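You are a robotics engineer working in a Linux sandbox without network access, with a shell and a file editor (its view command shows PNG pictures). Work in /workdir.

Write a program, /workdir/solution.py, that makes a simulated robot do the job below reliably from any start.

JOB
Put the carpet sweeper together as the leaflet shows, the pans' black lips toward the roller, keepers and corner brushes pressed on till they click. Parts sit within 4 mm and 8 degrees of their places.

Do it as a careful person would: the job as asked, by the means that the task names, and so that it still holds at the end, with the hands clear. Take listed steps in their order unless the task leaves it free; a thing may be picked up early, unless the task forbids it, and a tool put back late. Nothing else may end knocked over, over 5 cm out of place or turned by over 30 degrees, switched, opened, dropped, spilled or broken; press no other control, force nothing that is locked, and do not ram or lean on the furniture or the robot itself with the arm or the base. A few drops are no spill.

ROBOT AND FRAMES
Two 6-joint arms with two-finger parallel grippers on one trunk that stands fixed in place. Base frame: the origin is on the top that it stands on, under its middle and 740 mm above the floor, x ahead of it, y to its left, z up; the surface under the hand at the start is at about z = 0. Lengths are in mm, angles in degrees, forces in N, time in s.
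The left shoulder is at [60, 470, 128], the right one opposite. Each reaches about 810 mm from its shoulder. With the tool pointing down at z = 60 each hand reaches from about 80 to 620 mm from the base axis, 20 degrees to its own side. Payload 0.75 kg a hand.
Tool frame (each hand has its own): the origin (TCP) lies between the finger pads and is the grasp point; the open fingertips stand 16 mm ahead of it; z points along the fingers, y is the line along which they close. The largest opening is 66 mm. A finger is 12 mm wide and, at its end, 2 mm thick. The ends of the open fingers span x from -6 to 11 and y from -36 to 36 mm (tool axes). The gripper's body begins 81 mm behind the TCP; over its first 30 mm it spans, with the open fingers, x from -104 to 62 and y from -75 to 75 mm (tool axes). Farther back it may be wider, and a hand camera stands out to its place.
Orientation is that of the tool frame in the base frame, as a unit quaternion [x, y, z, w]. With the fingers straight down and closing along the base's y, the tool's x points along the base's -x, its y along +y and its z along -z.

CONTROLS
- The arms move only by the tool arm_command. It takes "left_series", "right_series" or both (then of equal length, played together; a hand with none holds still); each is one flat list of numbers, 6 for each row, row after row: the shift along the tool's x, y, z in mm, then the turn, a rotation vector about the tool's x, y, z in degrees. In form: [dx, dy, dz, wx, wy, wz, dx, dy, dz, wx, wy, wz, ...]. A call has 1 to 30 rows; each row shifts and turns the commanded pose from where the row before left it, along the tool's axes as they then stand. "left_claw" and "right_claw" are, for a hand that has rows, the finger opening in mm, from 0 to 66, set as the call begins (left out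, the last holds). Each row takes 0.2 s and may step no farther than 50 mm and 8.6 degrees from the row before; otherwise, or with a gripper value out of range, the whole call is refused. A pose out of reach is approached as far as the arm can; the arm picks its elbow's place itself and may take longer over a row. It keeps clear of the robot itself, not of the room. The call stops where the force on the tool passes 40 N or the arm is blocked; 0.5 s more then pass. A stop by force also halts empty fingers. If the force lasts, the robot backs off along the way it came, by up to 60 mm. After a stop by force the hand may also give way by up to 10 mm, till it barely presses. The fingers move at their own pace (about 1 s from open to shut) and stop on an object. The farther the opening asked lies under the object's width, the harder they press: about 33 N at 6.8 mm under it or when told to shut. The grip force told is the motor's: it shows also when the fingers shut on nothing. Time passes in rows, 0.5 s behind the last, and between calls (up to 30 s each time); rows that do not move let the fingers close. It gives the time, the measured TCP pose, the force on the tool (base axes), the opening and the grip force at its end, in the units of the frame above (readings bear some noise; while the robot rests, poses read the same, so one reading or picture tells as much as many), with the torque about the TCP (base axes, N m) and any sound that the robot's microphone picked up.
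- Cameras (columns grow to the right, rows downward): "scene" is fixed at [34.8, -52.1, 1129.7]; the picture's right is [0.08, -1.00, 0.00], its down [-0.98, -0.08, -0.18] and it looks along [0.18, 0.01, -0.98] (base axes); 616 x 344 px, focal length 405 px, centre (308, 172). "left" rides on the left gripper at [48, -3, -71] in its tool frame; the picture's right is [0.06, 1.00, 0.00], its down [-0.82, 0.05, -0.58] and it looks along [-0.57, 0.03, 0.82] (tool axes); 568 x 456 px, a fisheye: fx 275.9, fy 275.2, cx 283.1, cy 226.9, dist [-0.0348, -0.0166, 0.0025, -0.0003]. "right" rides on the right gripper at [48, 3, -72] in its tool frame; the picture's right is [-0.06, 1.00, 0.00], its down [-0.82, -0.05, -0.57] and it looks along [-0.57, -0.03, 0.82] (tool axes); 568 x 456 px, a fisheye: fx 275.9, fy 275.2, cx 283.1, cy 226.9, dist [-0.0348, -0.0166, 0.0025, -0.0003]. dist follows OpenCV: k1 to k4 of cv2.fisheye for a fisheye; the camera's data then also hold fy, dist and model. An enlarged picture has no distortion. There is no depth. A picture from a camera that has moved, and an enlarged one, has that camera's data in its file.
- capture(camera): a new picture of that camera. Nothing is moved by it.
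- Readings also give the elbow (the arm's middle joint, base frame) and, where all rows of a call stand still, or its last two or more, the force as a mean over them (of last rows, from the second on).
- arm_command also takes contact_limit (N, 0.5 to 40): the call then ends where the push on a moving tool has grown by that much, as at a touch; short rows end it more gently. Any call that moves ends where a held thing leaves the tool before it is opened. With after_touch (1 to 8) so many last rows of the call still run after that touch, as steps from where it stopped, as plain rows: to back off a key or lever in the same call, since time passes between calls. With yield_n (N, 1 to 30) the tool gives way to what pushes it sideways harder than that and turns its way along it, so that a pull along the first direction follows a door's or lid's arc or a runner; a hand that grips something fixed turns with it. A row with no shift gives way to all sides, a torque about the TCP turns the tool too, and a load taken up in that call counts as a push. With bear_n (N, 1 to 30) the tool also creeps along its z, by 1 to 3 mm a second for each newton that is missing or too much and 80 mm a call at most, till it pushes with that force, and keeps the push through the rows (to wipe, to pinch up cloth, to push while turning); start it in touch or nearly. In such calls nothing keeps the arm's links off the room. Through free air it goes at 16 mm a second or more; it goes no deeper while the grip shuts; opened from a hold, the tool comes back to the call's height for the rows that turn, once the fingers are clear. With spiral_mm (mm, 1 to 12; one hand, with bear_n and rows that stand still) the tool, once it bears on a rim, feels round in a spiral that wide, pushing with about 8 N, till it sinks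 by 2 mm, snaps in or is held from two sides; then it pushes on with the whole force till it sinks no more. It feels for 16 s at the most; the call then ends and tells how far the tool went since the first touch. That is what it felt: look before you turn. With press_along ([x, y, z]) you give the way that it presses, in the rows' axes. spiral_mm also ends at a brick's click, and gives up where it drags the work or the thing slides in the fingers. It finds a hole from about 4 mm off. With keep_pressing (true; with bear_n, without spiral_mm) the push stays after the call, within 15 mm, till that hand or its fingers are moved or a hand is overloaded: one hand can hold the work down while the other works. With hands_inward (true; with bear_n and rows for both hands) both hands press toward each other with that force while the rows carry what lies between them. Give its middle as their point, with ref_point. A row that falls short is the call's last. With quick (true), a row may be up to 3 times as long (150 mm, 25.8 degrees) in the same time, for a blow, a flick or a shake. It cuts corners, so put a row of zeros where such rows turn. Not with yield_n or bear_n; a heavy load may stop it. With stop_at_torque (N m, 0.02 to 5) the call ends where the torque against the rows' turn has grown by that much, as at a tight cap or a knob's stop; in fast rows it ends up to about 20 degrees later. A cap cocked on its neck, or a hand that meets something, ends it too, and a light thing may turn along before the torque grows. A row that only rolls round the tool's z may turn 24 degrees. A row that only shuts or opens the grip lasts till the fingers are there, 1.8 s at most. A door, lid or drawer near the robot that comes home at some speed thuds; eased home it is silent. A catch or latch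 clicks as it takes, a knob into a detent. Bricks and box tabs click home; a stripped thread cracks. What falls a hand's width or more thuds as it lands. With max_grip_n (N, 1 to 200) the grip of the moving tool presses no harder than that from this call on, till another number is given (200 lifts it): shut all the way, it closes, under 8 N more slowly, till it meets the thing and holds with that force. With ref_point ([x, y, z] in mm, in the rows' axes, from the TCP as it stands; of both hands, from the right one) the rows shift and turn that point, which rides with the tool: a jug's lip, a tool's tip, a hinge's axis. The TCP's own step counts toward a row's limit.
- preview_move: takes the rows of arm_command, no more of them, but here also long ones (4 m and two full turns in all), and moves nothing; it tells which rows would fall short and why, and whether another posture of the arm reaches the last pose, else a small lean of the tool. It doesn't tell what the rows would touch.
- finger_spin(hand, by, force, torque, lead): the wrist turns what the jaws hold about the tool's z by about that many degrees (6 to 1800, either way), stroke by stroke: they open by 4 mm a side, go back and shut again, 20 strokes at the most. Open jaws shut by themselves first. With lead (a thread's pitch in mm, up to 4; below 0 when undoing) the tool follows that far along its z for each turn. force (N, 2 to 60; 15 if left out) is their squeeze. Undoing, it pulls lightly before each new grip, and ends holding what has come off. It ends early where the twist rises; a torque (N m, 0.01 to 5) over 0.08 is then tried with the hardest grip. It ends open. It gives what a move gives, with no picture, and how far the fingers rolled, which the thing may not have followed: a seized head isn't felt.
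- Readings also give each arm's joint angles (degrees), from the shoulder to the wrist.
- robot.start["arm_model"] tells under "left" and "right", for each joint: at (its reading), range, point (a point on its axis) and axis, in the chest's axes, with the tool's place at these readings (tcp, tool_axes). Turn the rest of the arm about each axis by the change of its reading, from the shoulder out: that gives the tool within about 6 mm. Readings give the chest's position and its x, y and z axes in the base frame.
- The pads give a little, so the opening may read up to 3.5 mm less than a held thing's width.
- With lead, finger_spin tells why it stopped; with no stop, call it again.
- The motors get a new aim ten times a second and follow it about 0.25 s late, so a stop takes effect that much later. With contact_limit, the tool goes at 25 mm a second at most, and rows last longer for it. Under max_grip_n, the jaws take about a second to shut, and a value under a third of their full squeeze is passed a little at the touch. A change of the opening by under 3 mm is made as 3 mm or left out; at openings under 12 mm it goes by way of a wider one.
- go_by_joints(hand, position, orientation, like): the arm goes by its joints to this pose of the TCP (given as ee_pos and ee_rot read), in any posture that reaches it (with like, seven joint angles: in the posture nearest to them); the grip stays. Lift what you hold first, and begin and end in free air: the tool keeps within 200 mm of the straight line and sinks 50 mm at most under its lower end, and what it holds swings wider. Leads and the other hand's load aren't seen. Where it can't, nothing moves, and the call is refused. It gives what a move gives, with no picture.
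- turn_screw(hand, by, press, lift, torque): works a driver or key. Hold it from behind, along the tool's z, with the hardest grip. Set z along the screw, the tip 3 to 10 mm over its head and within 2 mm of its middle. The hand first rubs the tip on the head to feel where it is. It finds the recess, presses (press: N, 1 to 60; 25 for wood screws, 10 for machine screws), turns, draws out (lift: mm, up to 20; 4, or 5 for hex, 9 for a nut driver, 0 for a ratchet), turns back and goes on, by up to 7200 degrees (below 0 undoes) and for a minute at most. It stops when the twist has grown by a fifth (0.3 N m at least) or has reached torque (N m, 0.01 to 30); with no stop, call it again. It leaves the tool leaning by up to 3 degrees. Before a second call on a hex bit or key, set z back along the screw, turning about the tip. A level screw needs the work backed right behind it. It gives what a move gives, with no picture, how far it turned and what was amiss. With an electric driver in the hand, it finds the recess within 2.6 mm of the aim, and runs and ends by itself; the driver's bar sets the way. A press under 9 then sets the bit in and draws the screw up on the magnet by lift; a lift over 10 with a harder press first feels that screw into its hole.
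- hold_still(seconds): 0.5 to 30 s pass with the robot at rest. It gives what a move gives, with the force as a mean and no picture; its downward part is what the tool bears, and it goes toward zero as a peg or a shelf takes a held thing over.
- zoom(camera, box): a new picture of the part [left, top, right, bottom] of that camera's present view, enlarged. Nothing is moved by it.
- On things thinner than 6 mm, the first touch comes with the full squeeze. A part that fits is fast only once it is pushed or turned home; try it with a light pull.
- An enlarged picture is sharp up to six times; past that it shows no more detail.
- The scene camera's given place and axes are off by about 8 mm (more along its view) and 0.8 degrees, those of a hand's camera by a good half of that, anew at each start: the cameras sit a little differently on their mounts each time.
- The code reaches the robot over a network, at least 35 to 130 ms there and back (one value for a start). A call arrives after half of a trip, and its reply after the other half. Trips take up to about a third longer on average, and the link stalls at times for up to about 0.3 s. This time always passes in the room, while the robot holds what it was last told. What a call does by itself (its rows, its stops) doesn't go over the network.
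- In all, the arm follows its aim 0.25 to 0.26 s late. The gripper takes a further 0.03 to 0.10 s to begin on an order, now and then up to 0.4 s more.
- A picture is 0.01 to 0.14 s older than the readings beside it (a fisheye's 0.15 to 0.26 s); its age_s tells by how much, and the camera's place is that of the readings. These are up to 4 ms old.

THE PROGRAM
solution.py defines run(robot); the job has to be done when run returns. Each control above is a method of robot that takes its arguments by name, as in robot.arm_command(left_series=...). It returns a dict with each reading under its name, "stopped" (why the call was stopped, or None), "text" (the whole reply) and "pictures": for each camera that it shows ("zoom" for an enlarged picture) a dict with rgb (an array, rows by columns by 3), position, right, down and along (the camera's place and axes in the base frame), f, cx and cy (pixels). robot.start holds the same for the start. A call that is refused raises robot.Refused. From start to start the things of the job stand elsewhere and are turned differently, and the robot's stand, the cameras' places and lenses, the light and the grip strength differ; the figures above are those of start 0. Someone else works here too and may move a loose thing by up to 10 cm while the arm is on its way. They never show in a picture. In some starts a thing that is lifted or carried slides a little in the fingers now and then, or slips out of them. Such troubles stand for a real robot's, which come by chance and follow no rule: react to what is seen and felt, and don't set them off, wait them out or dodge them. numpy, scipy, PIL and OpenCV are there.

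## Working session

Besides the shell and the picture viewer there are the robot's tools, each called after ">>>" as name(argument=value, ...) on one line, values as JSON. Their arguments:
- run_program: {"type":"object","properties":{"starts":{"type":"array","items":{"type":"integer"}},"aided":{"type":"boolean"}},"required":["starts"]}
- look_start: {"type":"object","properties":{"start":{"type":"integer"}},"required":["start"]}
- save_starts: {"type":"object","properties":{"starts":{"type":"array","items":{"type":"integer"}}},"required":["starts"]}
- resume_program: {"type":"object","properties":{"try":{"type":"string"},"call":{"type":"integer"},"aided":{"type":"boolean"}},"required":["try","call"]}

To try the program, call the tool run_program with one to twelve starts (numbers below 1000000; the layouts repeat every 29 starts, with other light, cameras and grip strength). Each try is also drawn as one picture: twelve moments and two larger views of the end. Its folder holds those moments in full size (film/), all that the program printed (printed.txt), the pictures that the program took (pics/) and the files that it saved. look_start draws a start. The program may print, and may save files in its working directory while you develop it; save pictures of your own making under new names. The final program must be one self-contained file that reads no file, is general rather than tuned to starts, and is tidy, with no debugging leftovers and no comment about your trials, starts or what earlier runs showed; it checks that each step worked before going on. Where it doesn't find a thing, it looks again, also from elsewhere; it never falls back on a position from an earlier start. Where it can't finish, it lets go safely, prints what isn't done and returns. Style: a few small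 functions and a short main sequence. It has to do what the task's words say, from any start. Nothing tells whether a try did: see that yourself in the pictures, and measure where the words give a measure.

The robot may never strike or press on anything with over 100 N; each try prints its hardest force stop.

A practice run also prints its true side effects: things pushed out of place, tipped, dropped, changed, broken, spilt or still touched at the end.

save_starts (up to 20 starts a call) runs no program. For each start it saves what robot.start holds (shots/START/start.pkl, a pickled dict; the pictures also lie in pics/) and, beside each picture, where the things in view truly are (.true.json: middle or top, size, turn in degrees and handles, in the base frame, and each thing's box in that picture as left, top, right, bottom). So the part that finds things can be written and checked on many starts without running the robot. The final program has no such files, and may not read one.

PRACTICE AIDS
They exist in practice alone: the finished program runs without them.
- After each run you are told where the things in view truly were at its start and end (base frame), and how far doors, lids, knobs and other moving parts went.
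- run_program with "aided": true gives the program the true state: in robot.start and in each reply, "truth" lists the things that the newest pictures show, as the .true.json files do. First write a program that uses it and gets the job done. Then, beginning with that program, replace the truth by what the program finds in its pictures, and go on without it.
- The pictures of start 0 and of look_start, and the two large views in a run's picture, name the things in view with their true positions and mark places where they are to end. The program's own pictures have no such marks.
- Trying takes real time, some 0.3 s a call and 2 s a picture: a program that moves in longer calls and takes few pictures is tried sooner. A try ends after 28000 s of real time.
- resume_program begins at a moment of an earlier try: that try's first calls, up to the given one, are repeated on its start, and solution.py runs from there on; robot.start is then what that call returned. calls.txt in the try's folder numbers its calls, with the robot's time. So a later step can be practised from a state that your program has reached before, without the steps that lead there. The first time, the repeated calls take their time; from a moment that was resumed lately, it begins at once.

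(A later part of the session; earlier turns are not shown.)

View /workdir/out/a.png

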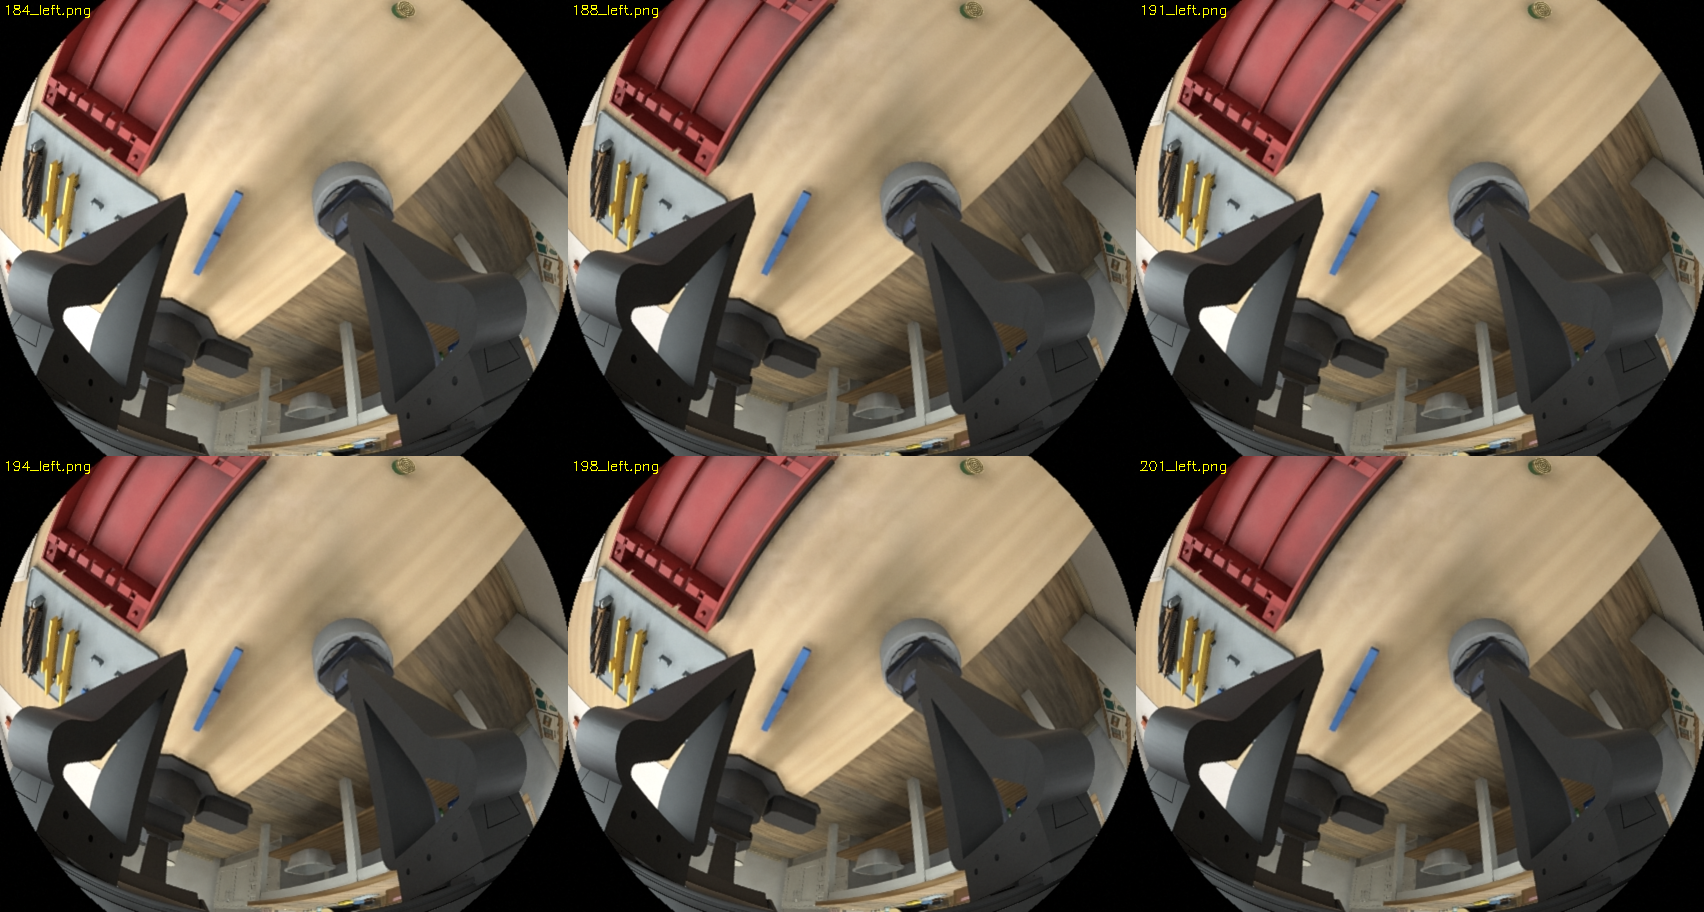

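```bash
cd /workdir; ls; ls dev; wc -l dev/*.py; cat dev/build.sh
```

```text
dev
out
pics
runs
shots
solution.py
start0
__pycache__
base0.py
build.sh
col.py
kin0.py
lib.py
m_h.py
m_h2.py
m_h3.py
m_p.py
meas.py
mont.py
p1_geom.py
p2_shapes.py
p3_vision.py
p4_kin.py
rect0.py
t1.py
t2.py
t3.py
t4.py
viz.py
   42 dev/base0.py
   20 dev/col.py
   32 dev/kin0.py
  427 dev/lib.py
   32 dev/m_h.py
    9 dev/m_h2.py
   33 dev/m_h3.py
   41 dev/m_p.py
   60 dev/meas.py
   15 dev/mont.py
  132 dev/p1_geom.py
   24 dev/p2_shapes.py
  229 dev/p3_vision.py
   42 dev/p4_kin.py
   18 dev/rect0.py
   12 dev/t1.py
   20 dev/t2.py
   17 dev/t3.py
    7 dev/t4.py
   19 dev/viz.py
 1231 total
#!/bin/bash
cd /workdir/dev; cat p[0-9]_*.py > lib.py
```

```bash
cd /workdir; cat dev/p1_geom.py dev/p2_shapes.py
```

```text
import itertools

import cv2
import numpy as np
from scipy import ndimage
from scipy.spatial import ConvexHull
from scipy.spatial.transform import Rotation

RNG = np.random.default_rng(0)
UP = np.array([0.0, 0.0, 1.0])


# ---------------------------------------------------------------- poses (4 x 4; mm, degrees)

def frame(p=(0, 0, 0), R=None):
    T = np.eye(4)
    T[:3, 3] = p
    if R is not None:
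        T[:3, :3] = R
    return T


def turn(x=0.0, y=0.0, z=0.0):
    return frame(R=Rotation.from_rotvec([x, y, z], degrees=True).as_matrix())


def shift(x=0.0, y=0.0, z=0.0):
    return frame((x, y, z))


def step(v):
    """The pose change made of a shift and a rotation vector."""
    return shift(*v[:3]) @ turn(*v[3:])


def unstep(T):
    return np.r_[T[:3, 3], Rotation.from_matrix(T[:3, :3]).as_rotvec(degrees=True)]


def inv(T):
    return frame(-T[:3, :3].T @ T[:3, 3], T[:3, :3].T)


def apply(T, points):
    return np.asarray(points, float) @ T[:3, :3].T + T[:3, 3]


def norm(v):
    return np.linalg.norm(v, axis=-1)


def unit(v):
    return v / np.maximum(norm(v), 1e-9)[..., None]


def heading(v):
    return np.degrees(np.arctan2(v[1], v[0]))


def wrap(angle, period=360.0):
    return (angle + period / 2) % period - period / 2


# ---------------------------------------------------------------- shapes made of convex solids

def box(xs, ys, zs):
    return np.array(list(itertools.product(xs, ys, zs)), float)


def rod(axis, profile, sides=24):
    """A solid of revolution; the profile lists (place along the axis, radius)."""
    angles = np.arange(sides) * 2 * np.pi / sides
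    points = [(r * np.cos(a), r * np.sin(a), h) for h, r in profile for a in angles]
    return np.roll(points, axis + 1, axis=1)


def mirrored(*solids):
    """Each solid in all four quadrants (once where it is symmetric itself)."""
    found = {}
    for points, sx, sy in itertools.product(solids, (1, -1), (1, -1)):
        copy = points * [sx, sy, 1]
        found[frozenset(map(tuple, copy.round(3)))] = copy
    return list(found.values())


class Shape:
    """Solids by colour, with points along their edges to be matched in pictures."""

    def __init__(self, spacing=3.0, **solids):
        planes, edges, self.solids = [], [], []
        for colour, group in solids.items():
            for points in group:
                hull = ConvexHull(points)
                planes.append(np.unique(hull.equations.round(5), axis=0))
                edges += [(*e, colour) for e in self.edges_of(hull, spacing)]
                self.solids.append(points)
        self.planes = np.vstack(planes)
        self.first = np.cumsum([0] + [len(p) for p in planes[:-1]])
        p, t, a, b, colour = map(np.array, zip(*edges))
        inward_a, inward_b = unit(a * (a * b).sum(1)[:, None] - b), unit(b * (a * b).sum(1)[:, None] - a)
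        free = ~self.contains(p + 0.1 * a + 0.3 * inward_a) & ~self.contains(p + 0.1 * b + 0.3 * inward_b)
        self.p, self.t, self.a, self.b, self.colour = p[free], t[free], a[free], b[free], colour[free]
        self.sharp = (self.a * self.b).sum(1) < 0.9

    @staticmethod
    def edges_of(hull, spacing):
        for i, j in zip(np.repeat(np.arange(len(hull.simplices)), 3), hull.neighbors.ravel()):
            a, b = hull.equations[i, :3], hull.equations[j, :3]
            if i < j and a @ b < 0.9999:
                p, q = hull.points[np.intersect1d(hull.simplices[i], hull.simplices[j])]
                n = max(1, int(norm(q - p) / spacing))
                for f in (np.arange(n) + 0.5) / n:
                    yield p + f * (q - p), unit(q - p), a, b

    def distance(self, points):
        """Roughly how far points lie outside the shape (below 0 inside)."""
        height = points @ self.planes[:, :3].T + self.planes[:, 3]
        return np.maximum.reduceat(height, self.first, axis=1).min(1)

    def contains(self, points):
        return self.distance(points) < 0

    def hides(self, points, eye, margin=0.0):
        """Whether the shape stands between the eye and each of the points."""
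        h0 = (points + 0.6 * unit(eye - points)) @ self.planes[:, :3].T + self.planes[:, 3] - margin
        h1 = self.planes[:, :3] @ eye + self.planes[:, 3] - margin
        slope = h1 - h0
        slope[np.abs(slope) < 1e-9] = 1e-9
        cross = -h0 / slope
        enter = np.maximum.reduceat(np.where(slope < 0, cross, 0), self.first, axis=1)
        leave = np.minimum.reduceat(np.where(slope > 0, cross, 1), self.first, axis=1)
        return (np.maximum(enter, 0) < np.minimum(leave, 1)).any(1)


# ---------------------------------------------------------------- the things (z up; origin: see each)

def tooth(x0, x1, ys, z0, bevel0=1.4, bevel1=1.4):
    """A piece of the housing's wall between two slots with bevelled mouths."""
    return np.vstack([box((x0, x1), ys, (z0, 41.4)), box((x0 + bevel0, x1 - bevel1), ys, (44,))])


def make_housing():
    """Origin on the table under its middle; x along the rails, y along the roller."""
    rail, wall = (84, 96), (126, 130)
    return Shape(4.0, red=mirrored(
        box((-110, 110), (-130, 130), (0, 4)), box((105.5, 110), (-126, 126), (4, 43.6)),
        box((-110, 110), wall, (4, 33)), tooth(-48.4, 48.4, wall, 33), tooth(55.6, 110, wall, 33, bevel1=0),
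        box((-105.5, 105.5), rail, (4, 25.6)), box((-27, 27), rail, (25.6, 34.8)), box((33, 105.5), rail, (25.6, 33)),
        tooth(3.6, 27, rail, 34.8), tooth(33, 48.4, rail, 33), tooth(55.6, 76.8, rail, 33),
        tooth(83.4, 105.5, rail, 33, bevel1=0),
        box((76.8, 83.4), (84, 86.6), (33, 42.2)), box((76.8, 83.4), (93.5, 96), (33, 42.2)),
        box((82.5, 105.5), (96, 126), (4, 37.1)), rod(2, [(37.1, 3.5), (45.9, 3.5), (47.3, 2.3)], 8) + [92.5, 111, 0]),
        rubber=mirrored(box((110, 114), (-120, 120), (8, 20))))


HOUSING = make_housing()
```

```bash
cd /workdir; cat dev/p3_vision.py dev/p4_kin.py; cat solution.py
```

```text
# ---------------------------------------------------------------- pictures

WOOD = np.array([0.14, -0.23])  # log red / green and log blue / green of the table top


def ramp(x, low, high):
    return np.clip((x - low) / (high - low), 0, 1)


class View:
    """One picture, with the pose of its camera and maps of how much each pixel has of a colour."""

    def __init__(self, picture, cast=None):
        self.rgb = picture["rgb"]
        self.size = np.array(self.rgb.shape[1::-1])
        self.f = np.array([picture["f"], picture.get("fy", picture["f"])])
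        self.centre = np.array([picture["cx"], picture["cy"]]) - 0.5
        self.dist = picture.get("dist")
        u, _, v = np.linalg.svd(np.array([picture["right"], picture["down"], picture["along"]]).T)
        self.pose = frame(picture["position"], u @ v)
        smooth = cv2.GaussianBlur(self.rgb.astype(np.float32), (0, 0), 0.8)
        self.tone = np.log(smooth + 25)
        log = np.log(smooth + 4)
        a, b, self.light = log[..., 0] - log[..., 1], log[..., 2] - log[..., 1], log[..., 1]
        wood = (self.light > 4.6) & (smooth.max(2) < 250) & (a > 0) & (a < 0.3) & (b < -0.12) & (b > -0.45)
        self.wood_share = wood.mean()
        if cast is None:
            cast = np.array([np.median(a[wood]), np.median(b[wood])]) - WOOD if wood.any() else np.zeros(2)
        self.cast = cast
        self.a, self.b = a - np.float32(cast[0]), b - np.float32(cast[1])
        self.hidden = []
        self.maps = {}

    def colour(self, name):
        if name not in self.maps:
            self.maps[name] = self.colour_map(name).astype(np.float32)
        return self.maps[name]

    def colour_map(self, name):
        a, b, light = self.a, self.b, self.light
        if name == "red":
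            return ramp(a + 0.6 * b, 0.08, 0.3)
        if name == "yellow":
            return ramp(-b - 0.8 * a, 0.2, 0.4) * ramp(light, 4.0, 4.5) * ramp(a, -0.15, -0.05)
        if name == "blue":
            return ramp(b - a, 0.3, 0.6)
        if name == "green":
            return ramp(-a - b, 0.25, 0.5) * ramp(-a, 0.03, 0.15)
        if name == "white":
            return ramp(light, 4.3, 5.5) * ramp(np.hypot(a, b), 0.25, 0.1)
        return ramp(light, 4.7, 3.9) * ramp(a, 0.5, 0.25)

    def project(self, points):
        """Pixels of points given in the camera's own axes."""
        if self.dist is None:
            return points[:, :2] / np.maximum(points[:, 2:], 1) * self.f + self.centre
        r = np.maximum(norm(points[:, :2]), 1e-9)
        angle = np.arctan2(r, points[:, 2])
        bent = np.minimum(angle, 1.4)
        radius = angle * np.polyval([*self.dist[::-1], 1], bent ** 2)
        return points[:, :2] * (radius / r)[:, None] * self.f + self.centre

    def pixels(self, points):
        return self.project(apply(inv(self.pose), points))

    def rays(self, pixels):
        """Directions in the base frame in which pixels look."""
        xy = (np.asarray(pixels, float) - self.centre) / self.f
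        if self.dist is None:
            return unit(np.c_[xy, np.ones(len(xy))]) @ self.pose[:3, :3].T
        angle = radius = norm(xy)
        for _ in range(6):
            angle = radius / np.polyval([*self.dist[::-1], 1], np.minimum(angle, 1.4) ** 2)
        return np.c_[unit(xy) * np.sin(angle)[:, None], np.cos(angle)] @ self.pose[:3, :3].T

    def on_level(self, pixels, z):
        rays, eye = self.rays(pixels), self.pose[:3, 3]
        return eye + rays * ((z - eye[2]) / np.minimum(rays[:, 2], -1e-3))[:, None]

    def shows(self, pixels, border=4):
        inside = ((pixels > border) & (pixels < self.size - 1 - border)).all(1)
        return inside if self.dist is None else inside & (norm(pixels - self.centre) < 280 - border)


def sample(image, pixels):
    pixels = pixels.astype(np.float32)
    return cv2.remap(image, pixels[..., 0], pixels[..., 1], cv2.INTER_LINEAR, borderMode=cv2.BORDER_REPLICATE)


# ---------------------------------------------------------------- fitting a shape to pictures

class Edges:
    """Those edge points of a shape at a pose that a view shows, and how they move with the pose."""

    def __init__(self, shape, pose, view, others):
        self.view = view
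        eye = apply(inv(pose), view.pose[:3, 3])
        sight = unit(eye - shape.p)
        face_a, face_b = (sight * shape.a).sum(1), (sight * shape.b).sum(1)
        keep = np.where(shape.sharp, np.maximum(face_a, face_b) > 0.08, face_a * face_b < 0)
        keep &= view.shows(view.pixels(apply(pose, shape.p)))
        i = np.flatnonzero(keep)
        i = i[::len(i) // 900 + 1]
        i = i[~shape.hides(shape.p[i], eye)]
        for other, at, margin in others + view.hidden:
            i = i[~other.hides(apply(inv(at) @ pose, shape.p[i]), apply(inv(at), view.pose[:3, 3]), margin)]
        self.points, self.colour = shape.p[i], shape.colour[i]
        self.crease = np.minimum(face_a[i], face_b[i]) > 0.08
        up = pose[2, :3]
        a_leads = np.where(self.crease, (shape.a[i] - shape.b[i]) @ up > 0, face_a[i] > face_b[i])[:, None]
        main, second = np.where(a_leads, shape.a[i], shape.b[i]), np.where(a_leads, shape.b[i], shape.a[i])
        self.lit = self.crease & ((main - second) @ up > 0.45)
        outward = unit(np.cross(shape.t[i], sight[i]))
        along_main = main * (main * second).sum(1)[:, None] - second
        outward *= -np.sign((outward * along_main).sum(1))[:, None]
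        self.outline = ~self.crease & ~shape.hides(self.points + 1.5 * outward - 400 * sight[i], eye)
        self.move(pose)
        along = unit(view.pixels(apply(pose, self.points + 0.1 * shape.t[i])) - self.px)
        self.normal = along[:, ::-1] * [1, -1]
        out = view.pixels(apply(pose, self.points + 0.1 * outward)) - self.px
        self.normal *= np.sign((self.normal * out).sum(1))[:, None]

    def move(self, pose):
        to_camera = inv(self.view.pose) @ pose
        self.px = self.view.project(apply(to_camera, self.points))
        moved = [self.view.project(apply(to_camera @ nudge, self.points)) for nudge in NUDGES]
        self.flow = (np.stack(moved, -1) - self.px[..., None]) / 0.01

    def across(self):
        return np.einsum("nk,nkj->nj", self.normal, self.flow)

    def outline_score(self, changes, blur):
        """For each change of pose, how well the shape's colours end along its outline."""
        total = np.zeros(len(changes))
        chosen = np.flatnonzero(self.outline)
        chosen = chosen[::len(chosen) // 150 + 1]
        for name in set(self.colour[chosen]) - {"rubber", "steel"}:
            i = chosen[self.colour[chosen] == name]
            key = name, blur
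            if key not in self.view.maps:
                self.view.maps[key] = cv2.GaussianBlur(self.view.colour(name), (0, 0), blur)
            px = self.px[i] + np.einsum("nkj,mj->mnk", self.flow[i], changes, optimize=True)
            gap = self.normal[i] * blur
            total += (sample(self.view.maps[key], px - gap) - sample(self.view.maps[key], px + gap)).sum(1)
        return total / max(len(chosen), 1)

    def find_steps(self, reach):
        """Along each normal: where the picture changes as that edge would make it, and how clearly."""
        self.offsets = np.arange(-reach - 2, reach + 2.1, 0.5)
        line = self.px[:, None] + self.normal[:, None] * self.offsets[:, None]
        side = self.normal[:, None, ::-1] * [1.5, -1.5]
        tone = sum(sample(self.view.tone, line + k * side) for k in (-1, 0, 1)) / 3
        change = np.gradient(tone, axis=1) * 2
        steep = norm(change)
        member = np.ones_like(steep)
        for name in set(self.colour) - {"rubber", "steel"}:
            member[self.colour == name] = sample(self.view.colour(name), line[self.colour == name])
        inner, outer = np.roll(member, 3, 1), np.roll(member, -3, 1)
        weight = steep / (steep + 0.06) * ramp(steep, 0.015, 0.035) * (0.3 + 0.7 * ramp(inner, 0, 0.6))
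        weight *= np.where(self.outline[:, None] & (inner < outer - 0.05), 0.2, 1)
        weight *= np.where(self.lit[:, None] & (change.sum(2) > 0), 0.3, 1)
        before, after = np.roll(steep, 1, 1), np.roll(steep, -1, 1)
        self.weight = weight * (steep >= before) * (steep > after) * (np.abs(self.offsets) <= reach)
        self.place = self.offsets + 0.25 * (before - after) / np.minimum(before - 2 * steep + after, -1e-6)

    def step_score(self, changes, blur):
        near = np.exp(-0.5 * ((self.offsets[:, None] - self.offsets) / blur) ** 2).astype(np.float32)
        i = np.arange(len(self.px))[::len(self.px) // 300 + 1]
        table = (self.weight[i, None, :] * near).max(2)
        index = np.rint((changes @ self.across()[i].T - self.offsets[0]) * 2).astype(int)
        return table[np.arange(len(i)), index.clip(0, len(self.offsets) - 1)].mean(1)

    def nearest_steps(self, change, width):
        miss = self.place - (self.across() @ change)[:, None]
        weight = self.weight * np.exp(-0.5 * (miss / width) ** 2)
        rows, best = np.arange(len(miss)), weight.argmax(1)
        return self.place[rows, best], weight[rows, best]


NUDGES = [step(0.01 * v) for v in np.eye(6)]


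def search(score, edge_sets, mean, spread, prior, blurs):
    """Narrows a cloud of pose changes down on the best score; the picture is blurred to match the cloud."""
    across = np.vstack([e.across() for e in edge_sets])
    cov = np.diag(spread ** 2)
    for _ in range(8):
        cloud = RNG.multivariate_normal(mean, cov, 500, method="eigh")
        width = np.sqrt(np.median(np.einsum("ni,ij,nj->n", across, cov, across)))
        blur = min(blurs, key=lambda b: abs(np.log(2.5 * b / max(width, 0.1))))
        value = sum(score(e, cloud, blur) for e in edge_sets) - 0.004 * (((cloud - prior[0]) / prior[1]) ** 2).sum(1)
        best = cloud[np.argsort(-value)[:40]]
        mean, cov = best.mean(0), 0.85 * np.cov(best.T) + 0.15 * cov
    return mean


def fit(shape, guess, spread, views, others=(), rough=True):
    """The pose near the guess at which the shape matches the views, and the share of its edges that are found.

    The spread tells how far the guess may be off, along and about the shape's axes."""
    spread, others, pose = np.asarray(spread, float), list(others), guess

    def look():
        return [e for e in (Edges(shape, pose, view, others) for view in views) if len(e.px) >= 8]

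    for scale in (1.0, 0.4) if rough else ():
        sets = [e for e in look() if e.outline.sum() >= 8]
        if sets:
            prior = unstep(inv(pose) @ guess), spread
            pose = pose @ step(search(Edges.outline_score, sets, np.zeros(6), scale * spread, prior, (1.5, 3, 6, 12)))
    for reach in (7, 3):
        sets = look()
        if not sets:
            return guess, 0.0
        for e in sets:
            e.find_steps(reach)
        back, change = unstep(inv(pose) @ guess), np.zeros(6)
        across = np.vstack([e.across() for e in sets])
        if reach > 3:
            cloud = np.minimum(spread, 2.5 / np.sqrt((across ** 2).mean(0) + 1e-9))
            change = search(Edges.step_score, sets, change, cloud, (back, spread), (0.7, 1.2, 2))
        for width in (1.5, 1.2, 1.0, 0.8, 0.8):
            place, weight = map(np.concatenate, zip(*[e.nearest_steps(change, width) for e in sets]))
            weighted = across.T * weight
            change = np.linalg.solve(weighted @ across + np.diag(spread ** -2), weighted @ place + back / spread ** 2)
        pose = pose @ step(change)
    return pose, float((weight > 0.15).sum() / max(len(weight), 20))


# ---------------------------------------------------------------- the arms' geometry

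SIDE = {"left": 1, "right": -1}
UPPER, FORE, HAND = np.array([59.5, 0, 300.0]), 300.0, 199.7
LIMITS = np.array([[-170, -100, 22, -170, 12, -170], [170, 68, 174, 170, 122, 170]])


def shoulder(side):
    return np.array([60.0, 470.0 * SIDE[side], 128.0])


def links(side, q):
    """The frames behind each of the six joints; the last one is the tool's."""
    T, frames = frame(shoulder(side)), []
    for move in (turn(z=q[0]), turn(y=q[1]), frame(UPPER) @ turn(y=q[2]), shift(z=FORE) @ turn(z=q[3]),
                 turn(y=q[4]), turn(z=q[5]) @ shift(z=HAND)):
        T = T @ move
        frames.append(T)
    return frames


def forward(side, q):
    return links(side, q)[-1]


def joints_for(side, tool):
    """The joint angles (elbow up) for a tool pose; the arm is stretched if the pose lies too far out."""
    x, y, z = tool[:3, 3] - HAND * tool[:3, 2] - shoulder(side)
    out, upper, crank = np.hypot(x, y), norm(UPPER), np.arctan2(UPPER[0], UPPER[2])
    bend = np.arccos(np.clip((out ** 2 + z ** 2 - upper ** 2 - FORE ** 2) / (2 * upper * FORE), -1, 1))
    lift = np.arctan2(out, z) - np.arctan2(FORE * np.sin(bend), upper + FORE * np.cos(bend)) - crank
    swing, lift, bend = np.degrees([np.arctan2(y, x), lift, bend + crank])
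    R = (inv(turn(z=swing) @ turn(y=lift + bend)) @ tool)[:3, :3]
    wrist = np.arctan2(R[1, 2], R[0, 2]), np.arccos(np.clip(R[2, 2], -1, 1)), np.arctan2(R[2, 1], -R[2, 0])
    return np.r_[swing, lift, bend, np.degrees(wrist)]


def downward(p, yaw=0.0, pitch=0.0, roll=0.0):
    """A tool pose with the fingers down; at yaw 0 the camera is on the robot's side of them."""
    return frame(p) @ turn(z=yaw) @ turn(y=180) @ turn(y=pitch) @ turn(x=roll)
import sys; sys.path.insert(0,'/workdir/dev')
from lib import *
import pickle,time
def run(robot):
    log=[]; st={'r':robot.start}
    def tool(h): return frame(st['r'][h+'_ee_pos'],Rotation.from_quat(st['r'][h+'_ee_rot']).as_matrix())
    cmd={h:tool(h) for h in SIDE}
    def send(h,Ts,**k):
        rows=[]
        for T in Ts: rows+=[float(v) for v in unstep(inv(cmd[h])@T)]; cmd[h]=T
        while rows: st['r']=robot.arm_command(**{h+'_series':rows[:180]},**k); rows=rows[180:]
        if st['r']['stopped']: print(st['r']['stopped'])
    def go(h,T,**k):
        T0=cmd[h]; d=unstep(inv(T0)@T); n=int(max(norm(d[:3])/35,norm(d[3:])/7.5))+1
        send(h,[frame(T0[:3,3]+(T[:3,3]-T0[:3,3])*f,(T0@turn(*d[3:]*f))[:3,:3]) for f in np.arange(1,n+1)/n],**k)
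    def rec(tag,h,cam=None):
        r=robot.capture(camera=cam or h) if cam!=0 else None
        log.append((tag,h,cmd[h],st['r'],r))
    t0=time.time()
    go('left',downward([330,400,220])); go('right',downward([330,-400,220]))
    c=np.array([t for t in robot.start['truth'] if 'housing' in t['name']][0]['centre'])
    for h,s in SIDE.items():
        for x,y,z,yaw,pitch in [(0,120,200,0,0),(-70,110,120,0,0),(60,130,120,0,0),(0,140,120,-50,0),(0,60,130,-90,-15),(-110,20,130,-30,-10),(-170,130,130,-50,-20),(0,250,150,-90,-20),(130,200,170,-140,-15),(0,120,160,-150,0),(0,130,170,60,10),(-50,60,130,0,0)]:
            go(h,downward([c[0]+x,c[1]+s*y,z],s*yaw,pitch)); send(h,[cmd[h]]); rec('cal',h)
        if robot.start['left_ee_pos'][1]>400 and h=='left':
            q0=joints_for(h,cmd[h]); k=0
            for a in np.r_[np.arange(0,1.7,.2),np.arange(1.6,-1.7,-.2),np.arange(-1.6,1.7,.2)]:
                send(h,[forward(h,q0+a*np.array([1,1,-1,1,1,1]))]); rec('hyst',h,0 if k%3 else None); k+=1
        go(h,downward([330,s*330,200]))
        for o in (66,35,0,66):
            send(h,[cmd[h]],**{h+'_claw':o}); send(h,[cmd[h]]); rec('fingers',h)
    if robot.start['left_ee_pos'][1]>400:
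        go('left',downward([330,200,230],-90,-45))
        for yaw,o in [(0,66),(0,0),(45,30),(90,66),(90,0),(180,66)]:
            go('right',downward([280,-80,230],yaw),right_claw=o); send('right',[cmd['right']]*3); rec('grip','right','left')
    print(time.time()-t0)
    pickle.dump((robot.start,log),open('log.pkl','wb'))
```

View /workdir/start0/pics/000_scene.png

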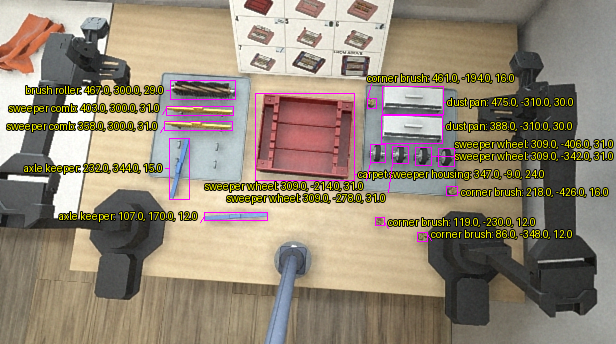

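```bash
cd /workdir; cat dev/viz.py dev/mont.py dev/meas.py dev/m_p.py dev/t3.py; ls runs; ls runs/007_start0/pics | head -80; ls out
```

```text
import cv2,numpy as np,pickle,json,os
from mont import mont
np.set_printoptions(precision=2,suppress=True,linewidth=200)
def loadpic(f):
    j=json.load(open(f.replace('.png','.json'))); j['rgb']=cv2.imread(f)[...,::-1].copy(); return j
def canvas(view,s=2):
    return cv2.resize(view.rgb[...,::-1],None,fx=s,fy=s,interpolation=cv2.INTER_CUBIC)
def dots(im,px,s=2,col=(0,255,0),r=1):
    for i,(u,v) in enumerate(px):
        if abs(u)<5000 and abs(v)<5000:
            c=col if isinstance(col,tuple) else tuple(int(x) for x in col[i])
            cv2.circle(im,(int(((u+.5)*s-.5)*16),int(((v+.5)*s-.5)*16)),int(r*16),c,-1,cv2.LINE_AA,4)
    return im
def overlay(lib,view,items,s=1.5,others=()):
    im=canvas(view,s)
    for k,(sh,T) in enumerate(items):
        e=lib.Edges(sh,T,view,[o for o in others if o[0] is not sh or not np.allclose(o[1],T)])
        if len(e.px): dots(im,e.px,s,np.where(e.outline[:,None],(0,255,0),(255,255,0)) if k==0 else (255,0,255),r=.6)
    return im
import sys,cv2,numpy as np
def mont(ims,cols,out,scale=1.0,labels=None):
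    ims=[cv2.imread(i) if isinstance(i,str) else i for i in ims]
    ims=[cv2.resize(i,None,fx=scale,fy=scale,interpolation=cv2.INTER_CUBIC if scale>1 else cv2.INTER_AREA) for i in ims]
    h=max(i.shape[0] for i in ims); w=max(i.shape[1] for i in ims)
    rows=(len(ims)+cols-1)//cols
    M=np.zeros((rows*h,cols*w,3),np.uint8)
    for k,i in enumerate(ims):
        if i.ndim==2: i=cv2.cvtColor(i,cv2.COLOR_GRAY2BGR)
        r,c=divmod(k,cols); M[r*h:r*h+i.shape[0],c*w:c*w+i.shape[1]]=i
        if labels: cv2.putText(M,str(labels[k]),(c*w+3,r*h+14),0,0.45,(0,255,255),1)
    cv2.imwrite(out,M)
if __name__=='__main__':
    fs=sys.argv[4:]
    mont(fs,int(sys.argv[2]),sys.argv[1],float(sys.argv[3]),[f.split('/')[-1] for f in fs])
# dimension measuring by joint fit of model parameters and per-picture poses (gradient only)
import sys; sys.path.insert(0,'/workdir/dev')
from p1_geom import *
from viz import *
from scipy.optimize import least_squares
class V:
    def __init__(s,pic):
        s.rgb=pic['rgb']; s.f=np.array([pic['f'],pic.get('fy',pic['f'])]); s.c=np.array([pic['cx'],pic['cy']])-.5; s.dist=pic.get('dist')
        u,_,v=np.linalg.svd(np.array([pic['right'],pic['down'],pic['along']]).T); s.T=frame(pic['position'],u@v)
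        s.img=cv2.GaussianBlur(np.sqrt(s.rgb.astype('f')/255+.02),(0,0),.8)
    def project(s,P):
        if s.dist is None: return P[:,:2]/np.maximum(P[:,2:],1)*s.f+s.c
        r=np.maximum(norm(P[:,:2]),1e-9);th=np.arctan2(r,P[:,2]);td=th*np.polyval([*s.dist[::-1],1],th**2)
        return P[:,:2]*(td/r)[:,None]*s.f+s.c
def vis(sh,v,T):
    eye=inv(T)[:3,3]; d=unit(eye-sh.p); fa=(d*sh.a).sum(1); fb=(d*sh.b).sum(1)
    ok=np.where(sh.sharp,(fa>.05)|(fb>.05),fa*fb<0)
    px=v.project(apply(T,sh.p)); h,w=v.rgb.shape[:2]
    ok&=(px[:,0]>3)&(px[:,0]<w-3)&(px[:,1]>3)&(px[:,1]<h-3)
    i=np.flatnonzero(ok); return i[~sh.hides(sh.p[i],eye)]
def match(sh,v,T,R):
    i=vis(sh,v,T); px=v.project(apply(T,sh.p[i])); t=unit(v.project(apply(T,sh.p[i]+.1*sh.t[i]))-px); n=t[:,::-1]*[1,-1]
    o=np.arange(-R-1,R+1.01,.5); S=0
    for k in (-2,0,2):
        q=(px[:,None]+n[:,None]*o[:,None]+k*t[:,None]).astype('f'); S=S+cv2.remap(v.img,q[...,0],q[...,1],cv2.INTER_LINEAR,borderMode=cv2.BORDER_REPLICATE)/3
    g=norm(S[:,2:]-S[:,:-2]); o=o[1:-1]
    pk=(g[:,1:-1]>=g[:,2:])&(g[:,1:-1]>g[:,:-2]); sc=pk*np.sqrt(g[:,1:-1])*np.exp(-.5*(o[1:-1]/(R*.7))**2)
    k=sc.argmax(1)+1; r=np.arange(len(k)); a,b,c=g[r,k-1],g[r,k],g[r,k+1]
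    off=o[k]+.25*(a-c)/np.minimum(a-2*b+c,-1e-9); ok=(sc.max(1)>0)&(b>.012)
    return i[ok],(px+n*off[:,None])[ok],n[ok],off[ok]
def fitpose(sh,v,T,Rs):
    for R in Rs:
        i,q,n,off=match(sh,v,T,R)
        r=least_squares(lambda d:np.r_[((v.project(apply(T@step(d),sh.p[i]))-q)*n).sum(1),d*.1],np.zeros(6),loss='cauchy',f_scale=max(.5,R/5)); T=T@step(r.x)
    return T
def edgefit(make,par,free,views,Ts,Rs):
    for R in Rs:
        sh=make(par)
        verts=np.vstack(sh.solids)
        # derivative of edge points by parameters through their two planes
        dP=[]
        for k in free:
            s2=make({**par,k:par[k]+.013}); 
            from scipy.spatial import cKDTree
            d,j=cKDTree(np.c_[s2.p,s2.a+s2.b]).query(np.c_[sh.p,sh.a+sh.b]); e=s2.p[j]-sh.p; e-=sh.t*(e*sh.t).sum(1)[:,None]; e[norm(e)>.05]=0
            dP.append(e/.013)
        dP=np.array(dP); M=[match(sh,v,T,R) for v,T in zip(views,Ts)]; nf=len(free)
        def res(x):
            P=sh.p+np.tensordot(x[:nf],dP,1); out=[x[:nf]*.3,x[nf:]*.05]
            for k,(v,T,(i,q,n,off)) in enumerate(zip(views,Ts,M)):
                out.append(((v.project(apply(T@step(x[nf+6*k:nf+6*k+6]),P[i]))-q)*n).sum(1))
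            return np.concatenate(out)
        r=least_squares(res,np.zeros(nf+6*len(views)),loss='cauchy',f_scale=max(.5,R/5),max_nfev=12)
        par={**par,**{k:par[k]+x for k,x in zip(free,r.x)}}; Ts=[T@step(r.x[nf+6*k:nf+6*k+6]) for k,T in enumerate(Ts)]
        print(R,np.median(abs(r.fun)).round(2),{k:round(float(par[k]),2) for k in free})
    return par,Ts
def show(sh,v,T,s=1):
    return dots(canvas(v,s),v.project(apply(T,sh.p[vis(sh,v,T)])),s,r=.7)
def pnp(v,T,P,px):
    r=least_squares(lambda d:np.r_[(v.project(apply(T@step(d),P))-px).ravel(),d*.05],np.zeros(6)); return T@step(r.x)
import lib,glob,sys
from meas import *
def G(p): return type('',(),p)
# all parts: long axis = y, origin: top centre at given z; frame z as on the holder
def comb(p):
    g=G(p); return dict(yellow=[box((-g.t,g.t),(-95,95),(g.b0,g.b1)),box((-g.tt,g.tt),(-g.tl,g.tl),(g.b1,24.5)),box((-g.ht,g.ht),(-g.hl,g.hl),(g.h0,g.b0))])
def keeper(p):
    g=G(p); return dict(blue=[box((-g.w,g.w),(-88,88),(g.b0,g.b1)),box((-g.tt,g.tt),(-g.tl,g.tl),(g.b1,11.5))]+mirrored(rod(2,[(g.p0,g.pr),(g.b0,g.pr)],12)+[0,80,0]))
def pan(p):
    g=G(p); return dict(white=[box((g.x0,g.x1),(-82.5,82.5),(g.z1-g.th,g.z1)),box((g.t0,g.t1),(-g.tl,g.tl),(g.z1,26)),box((g.x1-2,g.x1),(-82.5,82.5),(g.z0,g.z1-g.th)),
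      box((g.x0,g.x1-2),(82.5-g.sw,82.5),(g.z0,g.z1-g.th)),box((g.x0,g.x1-2),(-82.5,-82.5+g.sw),(g.z0,g.z1-g.th))],dark=[box((g.s0,g.s1),(-g.sl,g.sl),(g.z1,g.z1+.3))])
def wheel(p):
    g=G(p); return dict(dark=[rod(1,[(-g.w,g.r2),(-g.w2,25),(g.w2,25),(g.w,g.r2)],32)],white=[rod(1,[(-g.dw,g.dr),(g.dw,g.dr)],32),rod(1,[(-g.hw,g.hr2),(-g.hw2,g.hr),(g.hw2,g.hr),(g.hw,g.hr2)])],steel=[rod(1,[(-21,g.ar),(21,g.ar)])])
def roller(p):
    g=G(p); return dict(steel=[rod(1,[(-g.cw,g.cr2),(-g.cw2,g.cr),(g.cw2,g.cr),(g.cw,g.cr2)]),rod(1,[(-95,g.ar),(95,g.ar)])],dark=[rod(1,[(-g.bw,21.5),(g.bw,21.5)])])
def brush(p):
    g=G(p); return dict(green=[rod(2,[(-11.5,g.r),(g.z,g.r)])],steel=[rod(2,[(g.z,g.r1),(11.5,g.r2)])])
D='runs/007_start0/pics/'; Z=sorted(glob.glob(D+'*zoom.png'))
eL=shift(8,-10,0); eR=shift(0,0,0)
jobs=dict(
 comb=(comb,dict(t=2.5,b0=-6,b1=11,tt=2.6,tl=16,ht=1.5,hl=80,h0=-24.5),[(7,shift(403,300,31)),(7,shift(358,300,31)),(8,shift(403,300,31)),(8,shift(358,300,31)),(9,shift(403,300,31)),(9,shift(358,300,31))],eL),
 keeper=(keeper,dict(w=6,b0=-4,b1=1,tt=4.5,tl=17,p0=-11.5,pr=2.8),[(10,shift(232,344,15)@turn(z=82)),(11,shift(107,170,12)@turn(z=7)),(12,shift(107,170,12)@turn(z=7))],eL),
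 pan=(pan,dict(x0=-31,x1=31,z1=12,th=2,t0=-4,t1=4,tl=25,z0=-26,sw=2,s0=-29,s1=-19,sl=80),[(13,shift(388,-310,30)),(16,shift(388,-310,30)),(16,shift(475,-310,30)),(17,shift(388,-310,30)),(17,shift(475,-310,30))],eR),
 wheel=(wheel,dict(w=7,w2=5.5,r2=23.5,dw=7.5,dr=17,hw=14,hw2=12,hr=7.5,hr2=5.5,ar=3),[(14,shift(309,-406,31)),(15,shift(309,-342,31)),(13,shift(309,-278,31)),(13,shift(309,-214,31)),(16,shift(309,-278,31)),(16,shift(309,-342,31))],eR),
 brush=(brush,dict(r=11,z=0,r1=10,r2=11.5),[(18,shift(119,-230,12)),(19,shift(119,-230,12))],eR))
ims=[]
for name in sys.argv[1:]:
    f,par,obs,e=jobs[name]; make=lambda p:Shape(1.51,**f(p)); sh=lib.Shape(2,**f(par)); views=[];Ts=[]
    for k,T in obs:
        pic=loadpic(Z[k]); lv=lib.View(pic,np.zeros(2)); best=None
        for t in range(6):
            T1,q=lib.fit(sh,e@T@step(RNG.normal(size=6)*[6,6,2,0,0,0]),[7,7,5,2,2,2],[lv])
            if best is None or q>best[1]: best=T1,q
        T1,q=best; print(unstep(inv(T)@T1),q); v=V(pic); views.append(v); Ts.append(inv(v.T)@T1)
    par,Ts=edgefit(make,par,list(par),views,Ts,[8,6,4,3,2])
    pickle.dump((par,Ts),open(f'out/{name}.pkl','wb'))
    sh=Shape(3,**f(par)); d={}
    for (k,_),v,T in zip(obs,views,Ts):
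        d.setdefault(k,canvas(v,1)); dots(d[k],v.project(apply(T,sh.p[vis(sh,v,T)])),1,(0,0,255),.7)
    ims+=list(d.values())[:3]
mont(ims,3,'out/a.png')
from lib import *
from viz import *
from scipy.optimize import least_squares
out=pickle.load(open('out/cal.pkl','rb'))
for s,(H,obs) in out.items():
  for h in SIDE:
    O=[o for o in obs if o[1]==h and o[0]=='cal' and o[6]>.55]
    def res(x,prior=True):
        e=[]
        for _,_,q,T,C,Hs,sc,qc in O:
            X=inv(T)@C; Ct=forward(h,q+x[:6])@step(x[6:12])@X
            Hm=Ct@inv(C)@Hs
            e.append(unstep(inv(H@shift(x[12],x[13],0)@turn(z=x[14]))@Hm)*[1,1,1,3,3,3])
        return np.r_[np.ravel(e),x/np.r_[[3]*6,5,5,5,1,1,1,.3,.3,.3]*.5] if prior else np.array(e)/[1,1,1,3,3,3]
    r=least_squares(res,np.zeros(15))
    print(s,h,len(O),'raw rms',res(np.zeros(15),False).std(0),'mean',res(np.zeros(15),False).mean(0),'\n  x',r.x,'\n  rms',res(r.x,False).std(0))
    if s==0 and h=='left': print(res(r.x,False))
002_start1
004_start0
005_start0
006_start0
007_start0
008_start0
008_start1
008_start8
000_left.json
000_left.png
000_right.json
000_right.png
000_scene.json
000_scene.png
004_scene.json
004_scene.png
006_left.json
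006_left.png
007_zoom.json
007_zoom.png
009_left.json
009_left.png
010_zoom.json
010_zoom.png
012_left.json
012_left.png
013_zoom.json
013_zoom.png
016_left.json
016_left.png
017_zoom.json
017_zoom.png
019_left.json
019_left.png
020_zoom.json
020_zoom.png
022_left.json
022_left.png
023_zoom.json
023_zoom.png
026_left.json
026_left.png
027_zoom.json
027_zoom.png
030_left.json
030_left.png
031_zoom.json
031_zoom.png
034_left.json
034_left.png
035_zoom.json
035_zoom.png
037_left.json
037_left.png
038_zoom.json
038_zoom.png
041_left.json
041_left.png
042_zoom.json
042_zoom.png
044_left.json
044_left.png
045_zoom.json
045_zoom.png
048_left.json
048_left.png
049_zoom.json
049_zoom.png
053_right.json
053_right.png
054_zoom.json
054_zoom.png
056_right.json
056_right.png
057_zoom.json
057_zoom.png
060_right.json
060_right.png
061_zoom.json
061_zoom.png
063_right.json
063_right.png
064_zoom.json
064_zoom.png
067_right.json
067_right.png
068_zoom.json
068_zoom.png
a.png
b.png
c.png
cal.pkl
comb.pkl
h.pkl
h2.pkl
h3.pkl
keeper.pkl
pan.pkl
```

```bash
cd /workdir; python3 dev/mont.py out/a.png 4 0.75 $(ls runs/007_start0/pics/*zoom.png | sed -n '6,20p'); ls runs/007_start0/pics/*zoom.png | wc -l; python3 - <<'E'
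import json
for t in json.load(open('shots/0/pics/000_scene.true.json')) if True else []:
    print(t)
E
```

```text
20
time_s
things
```

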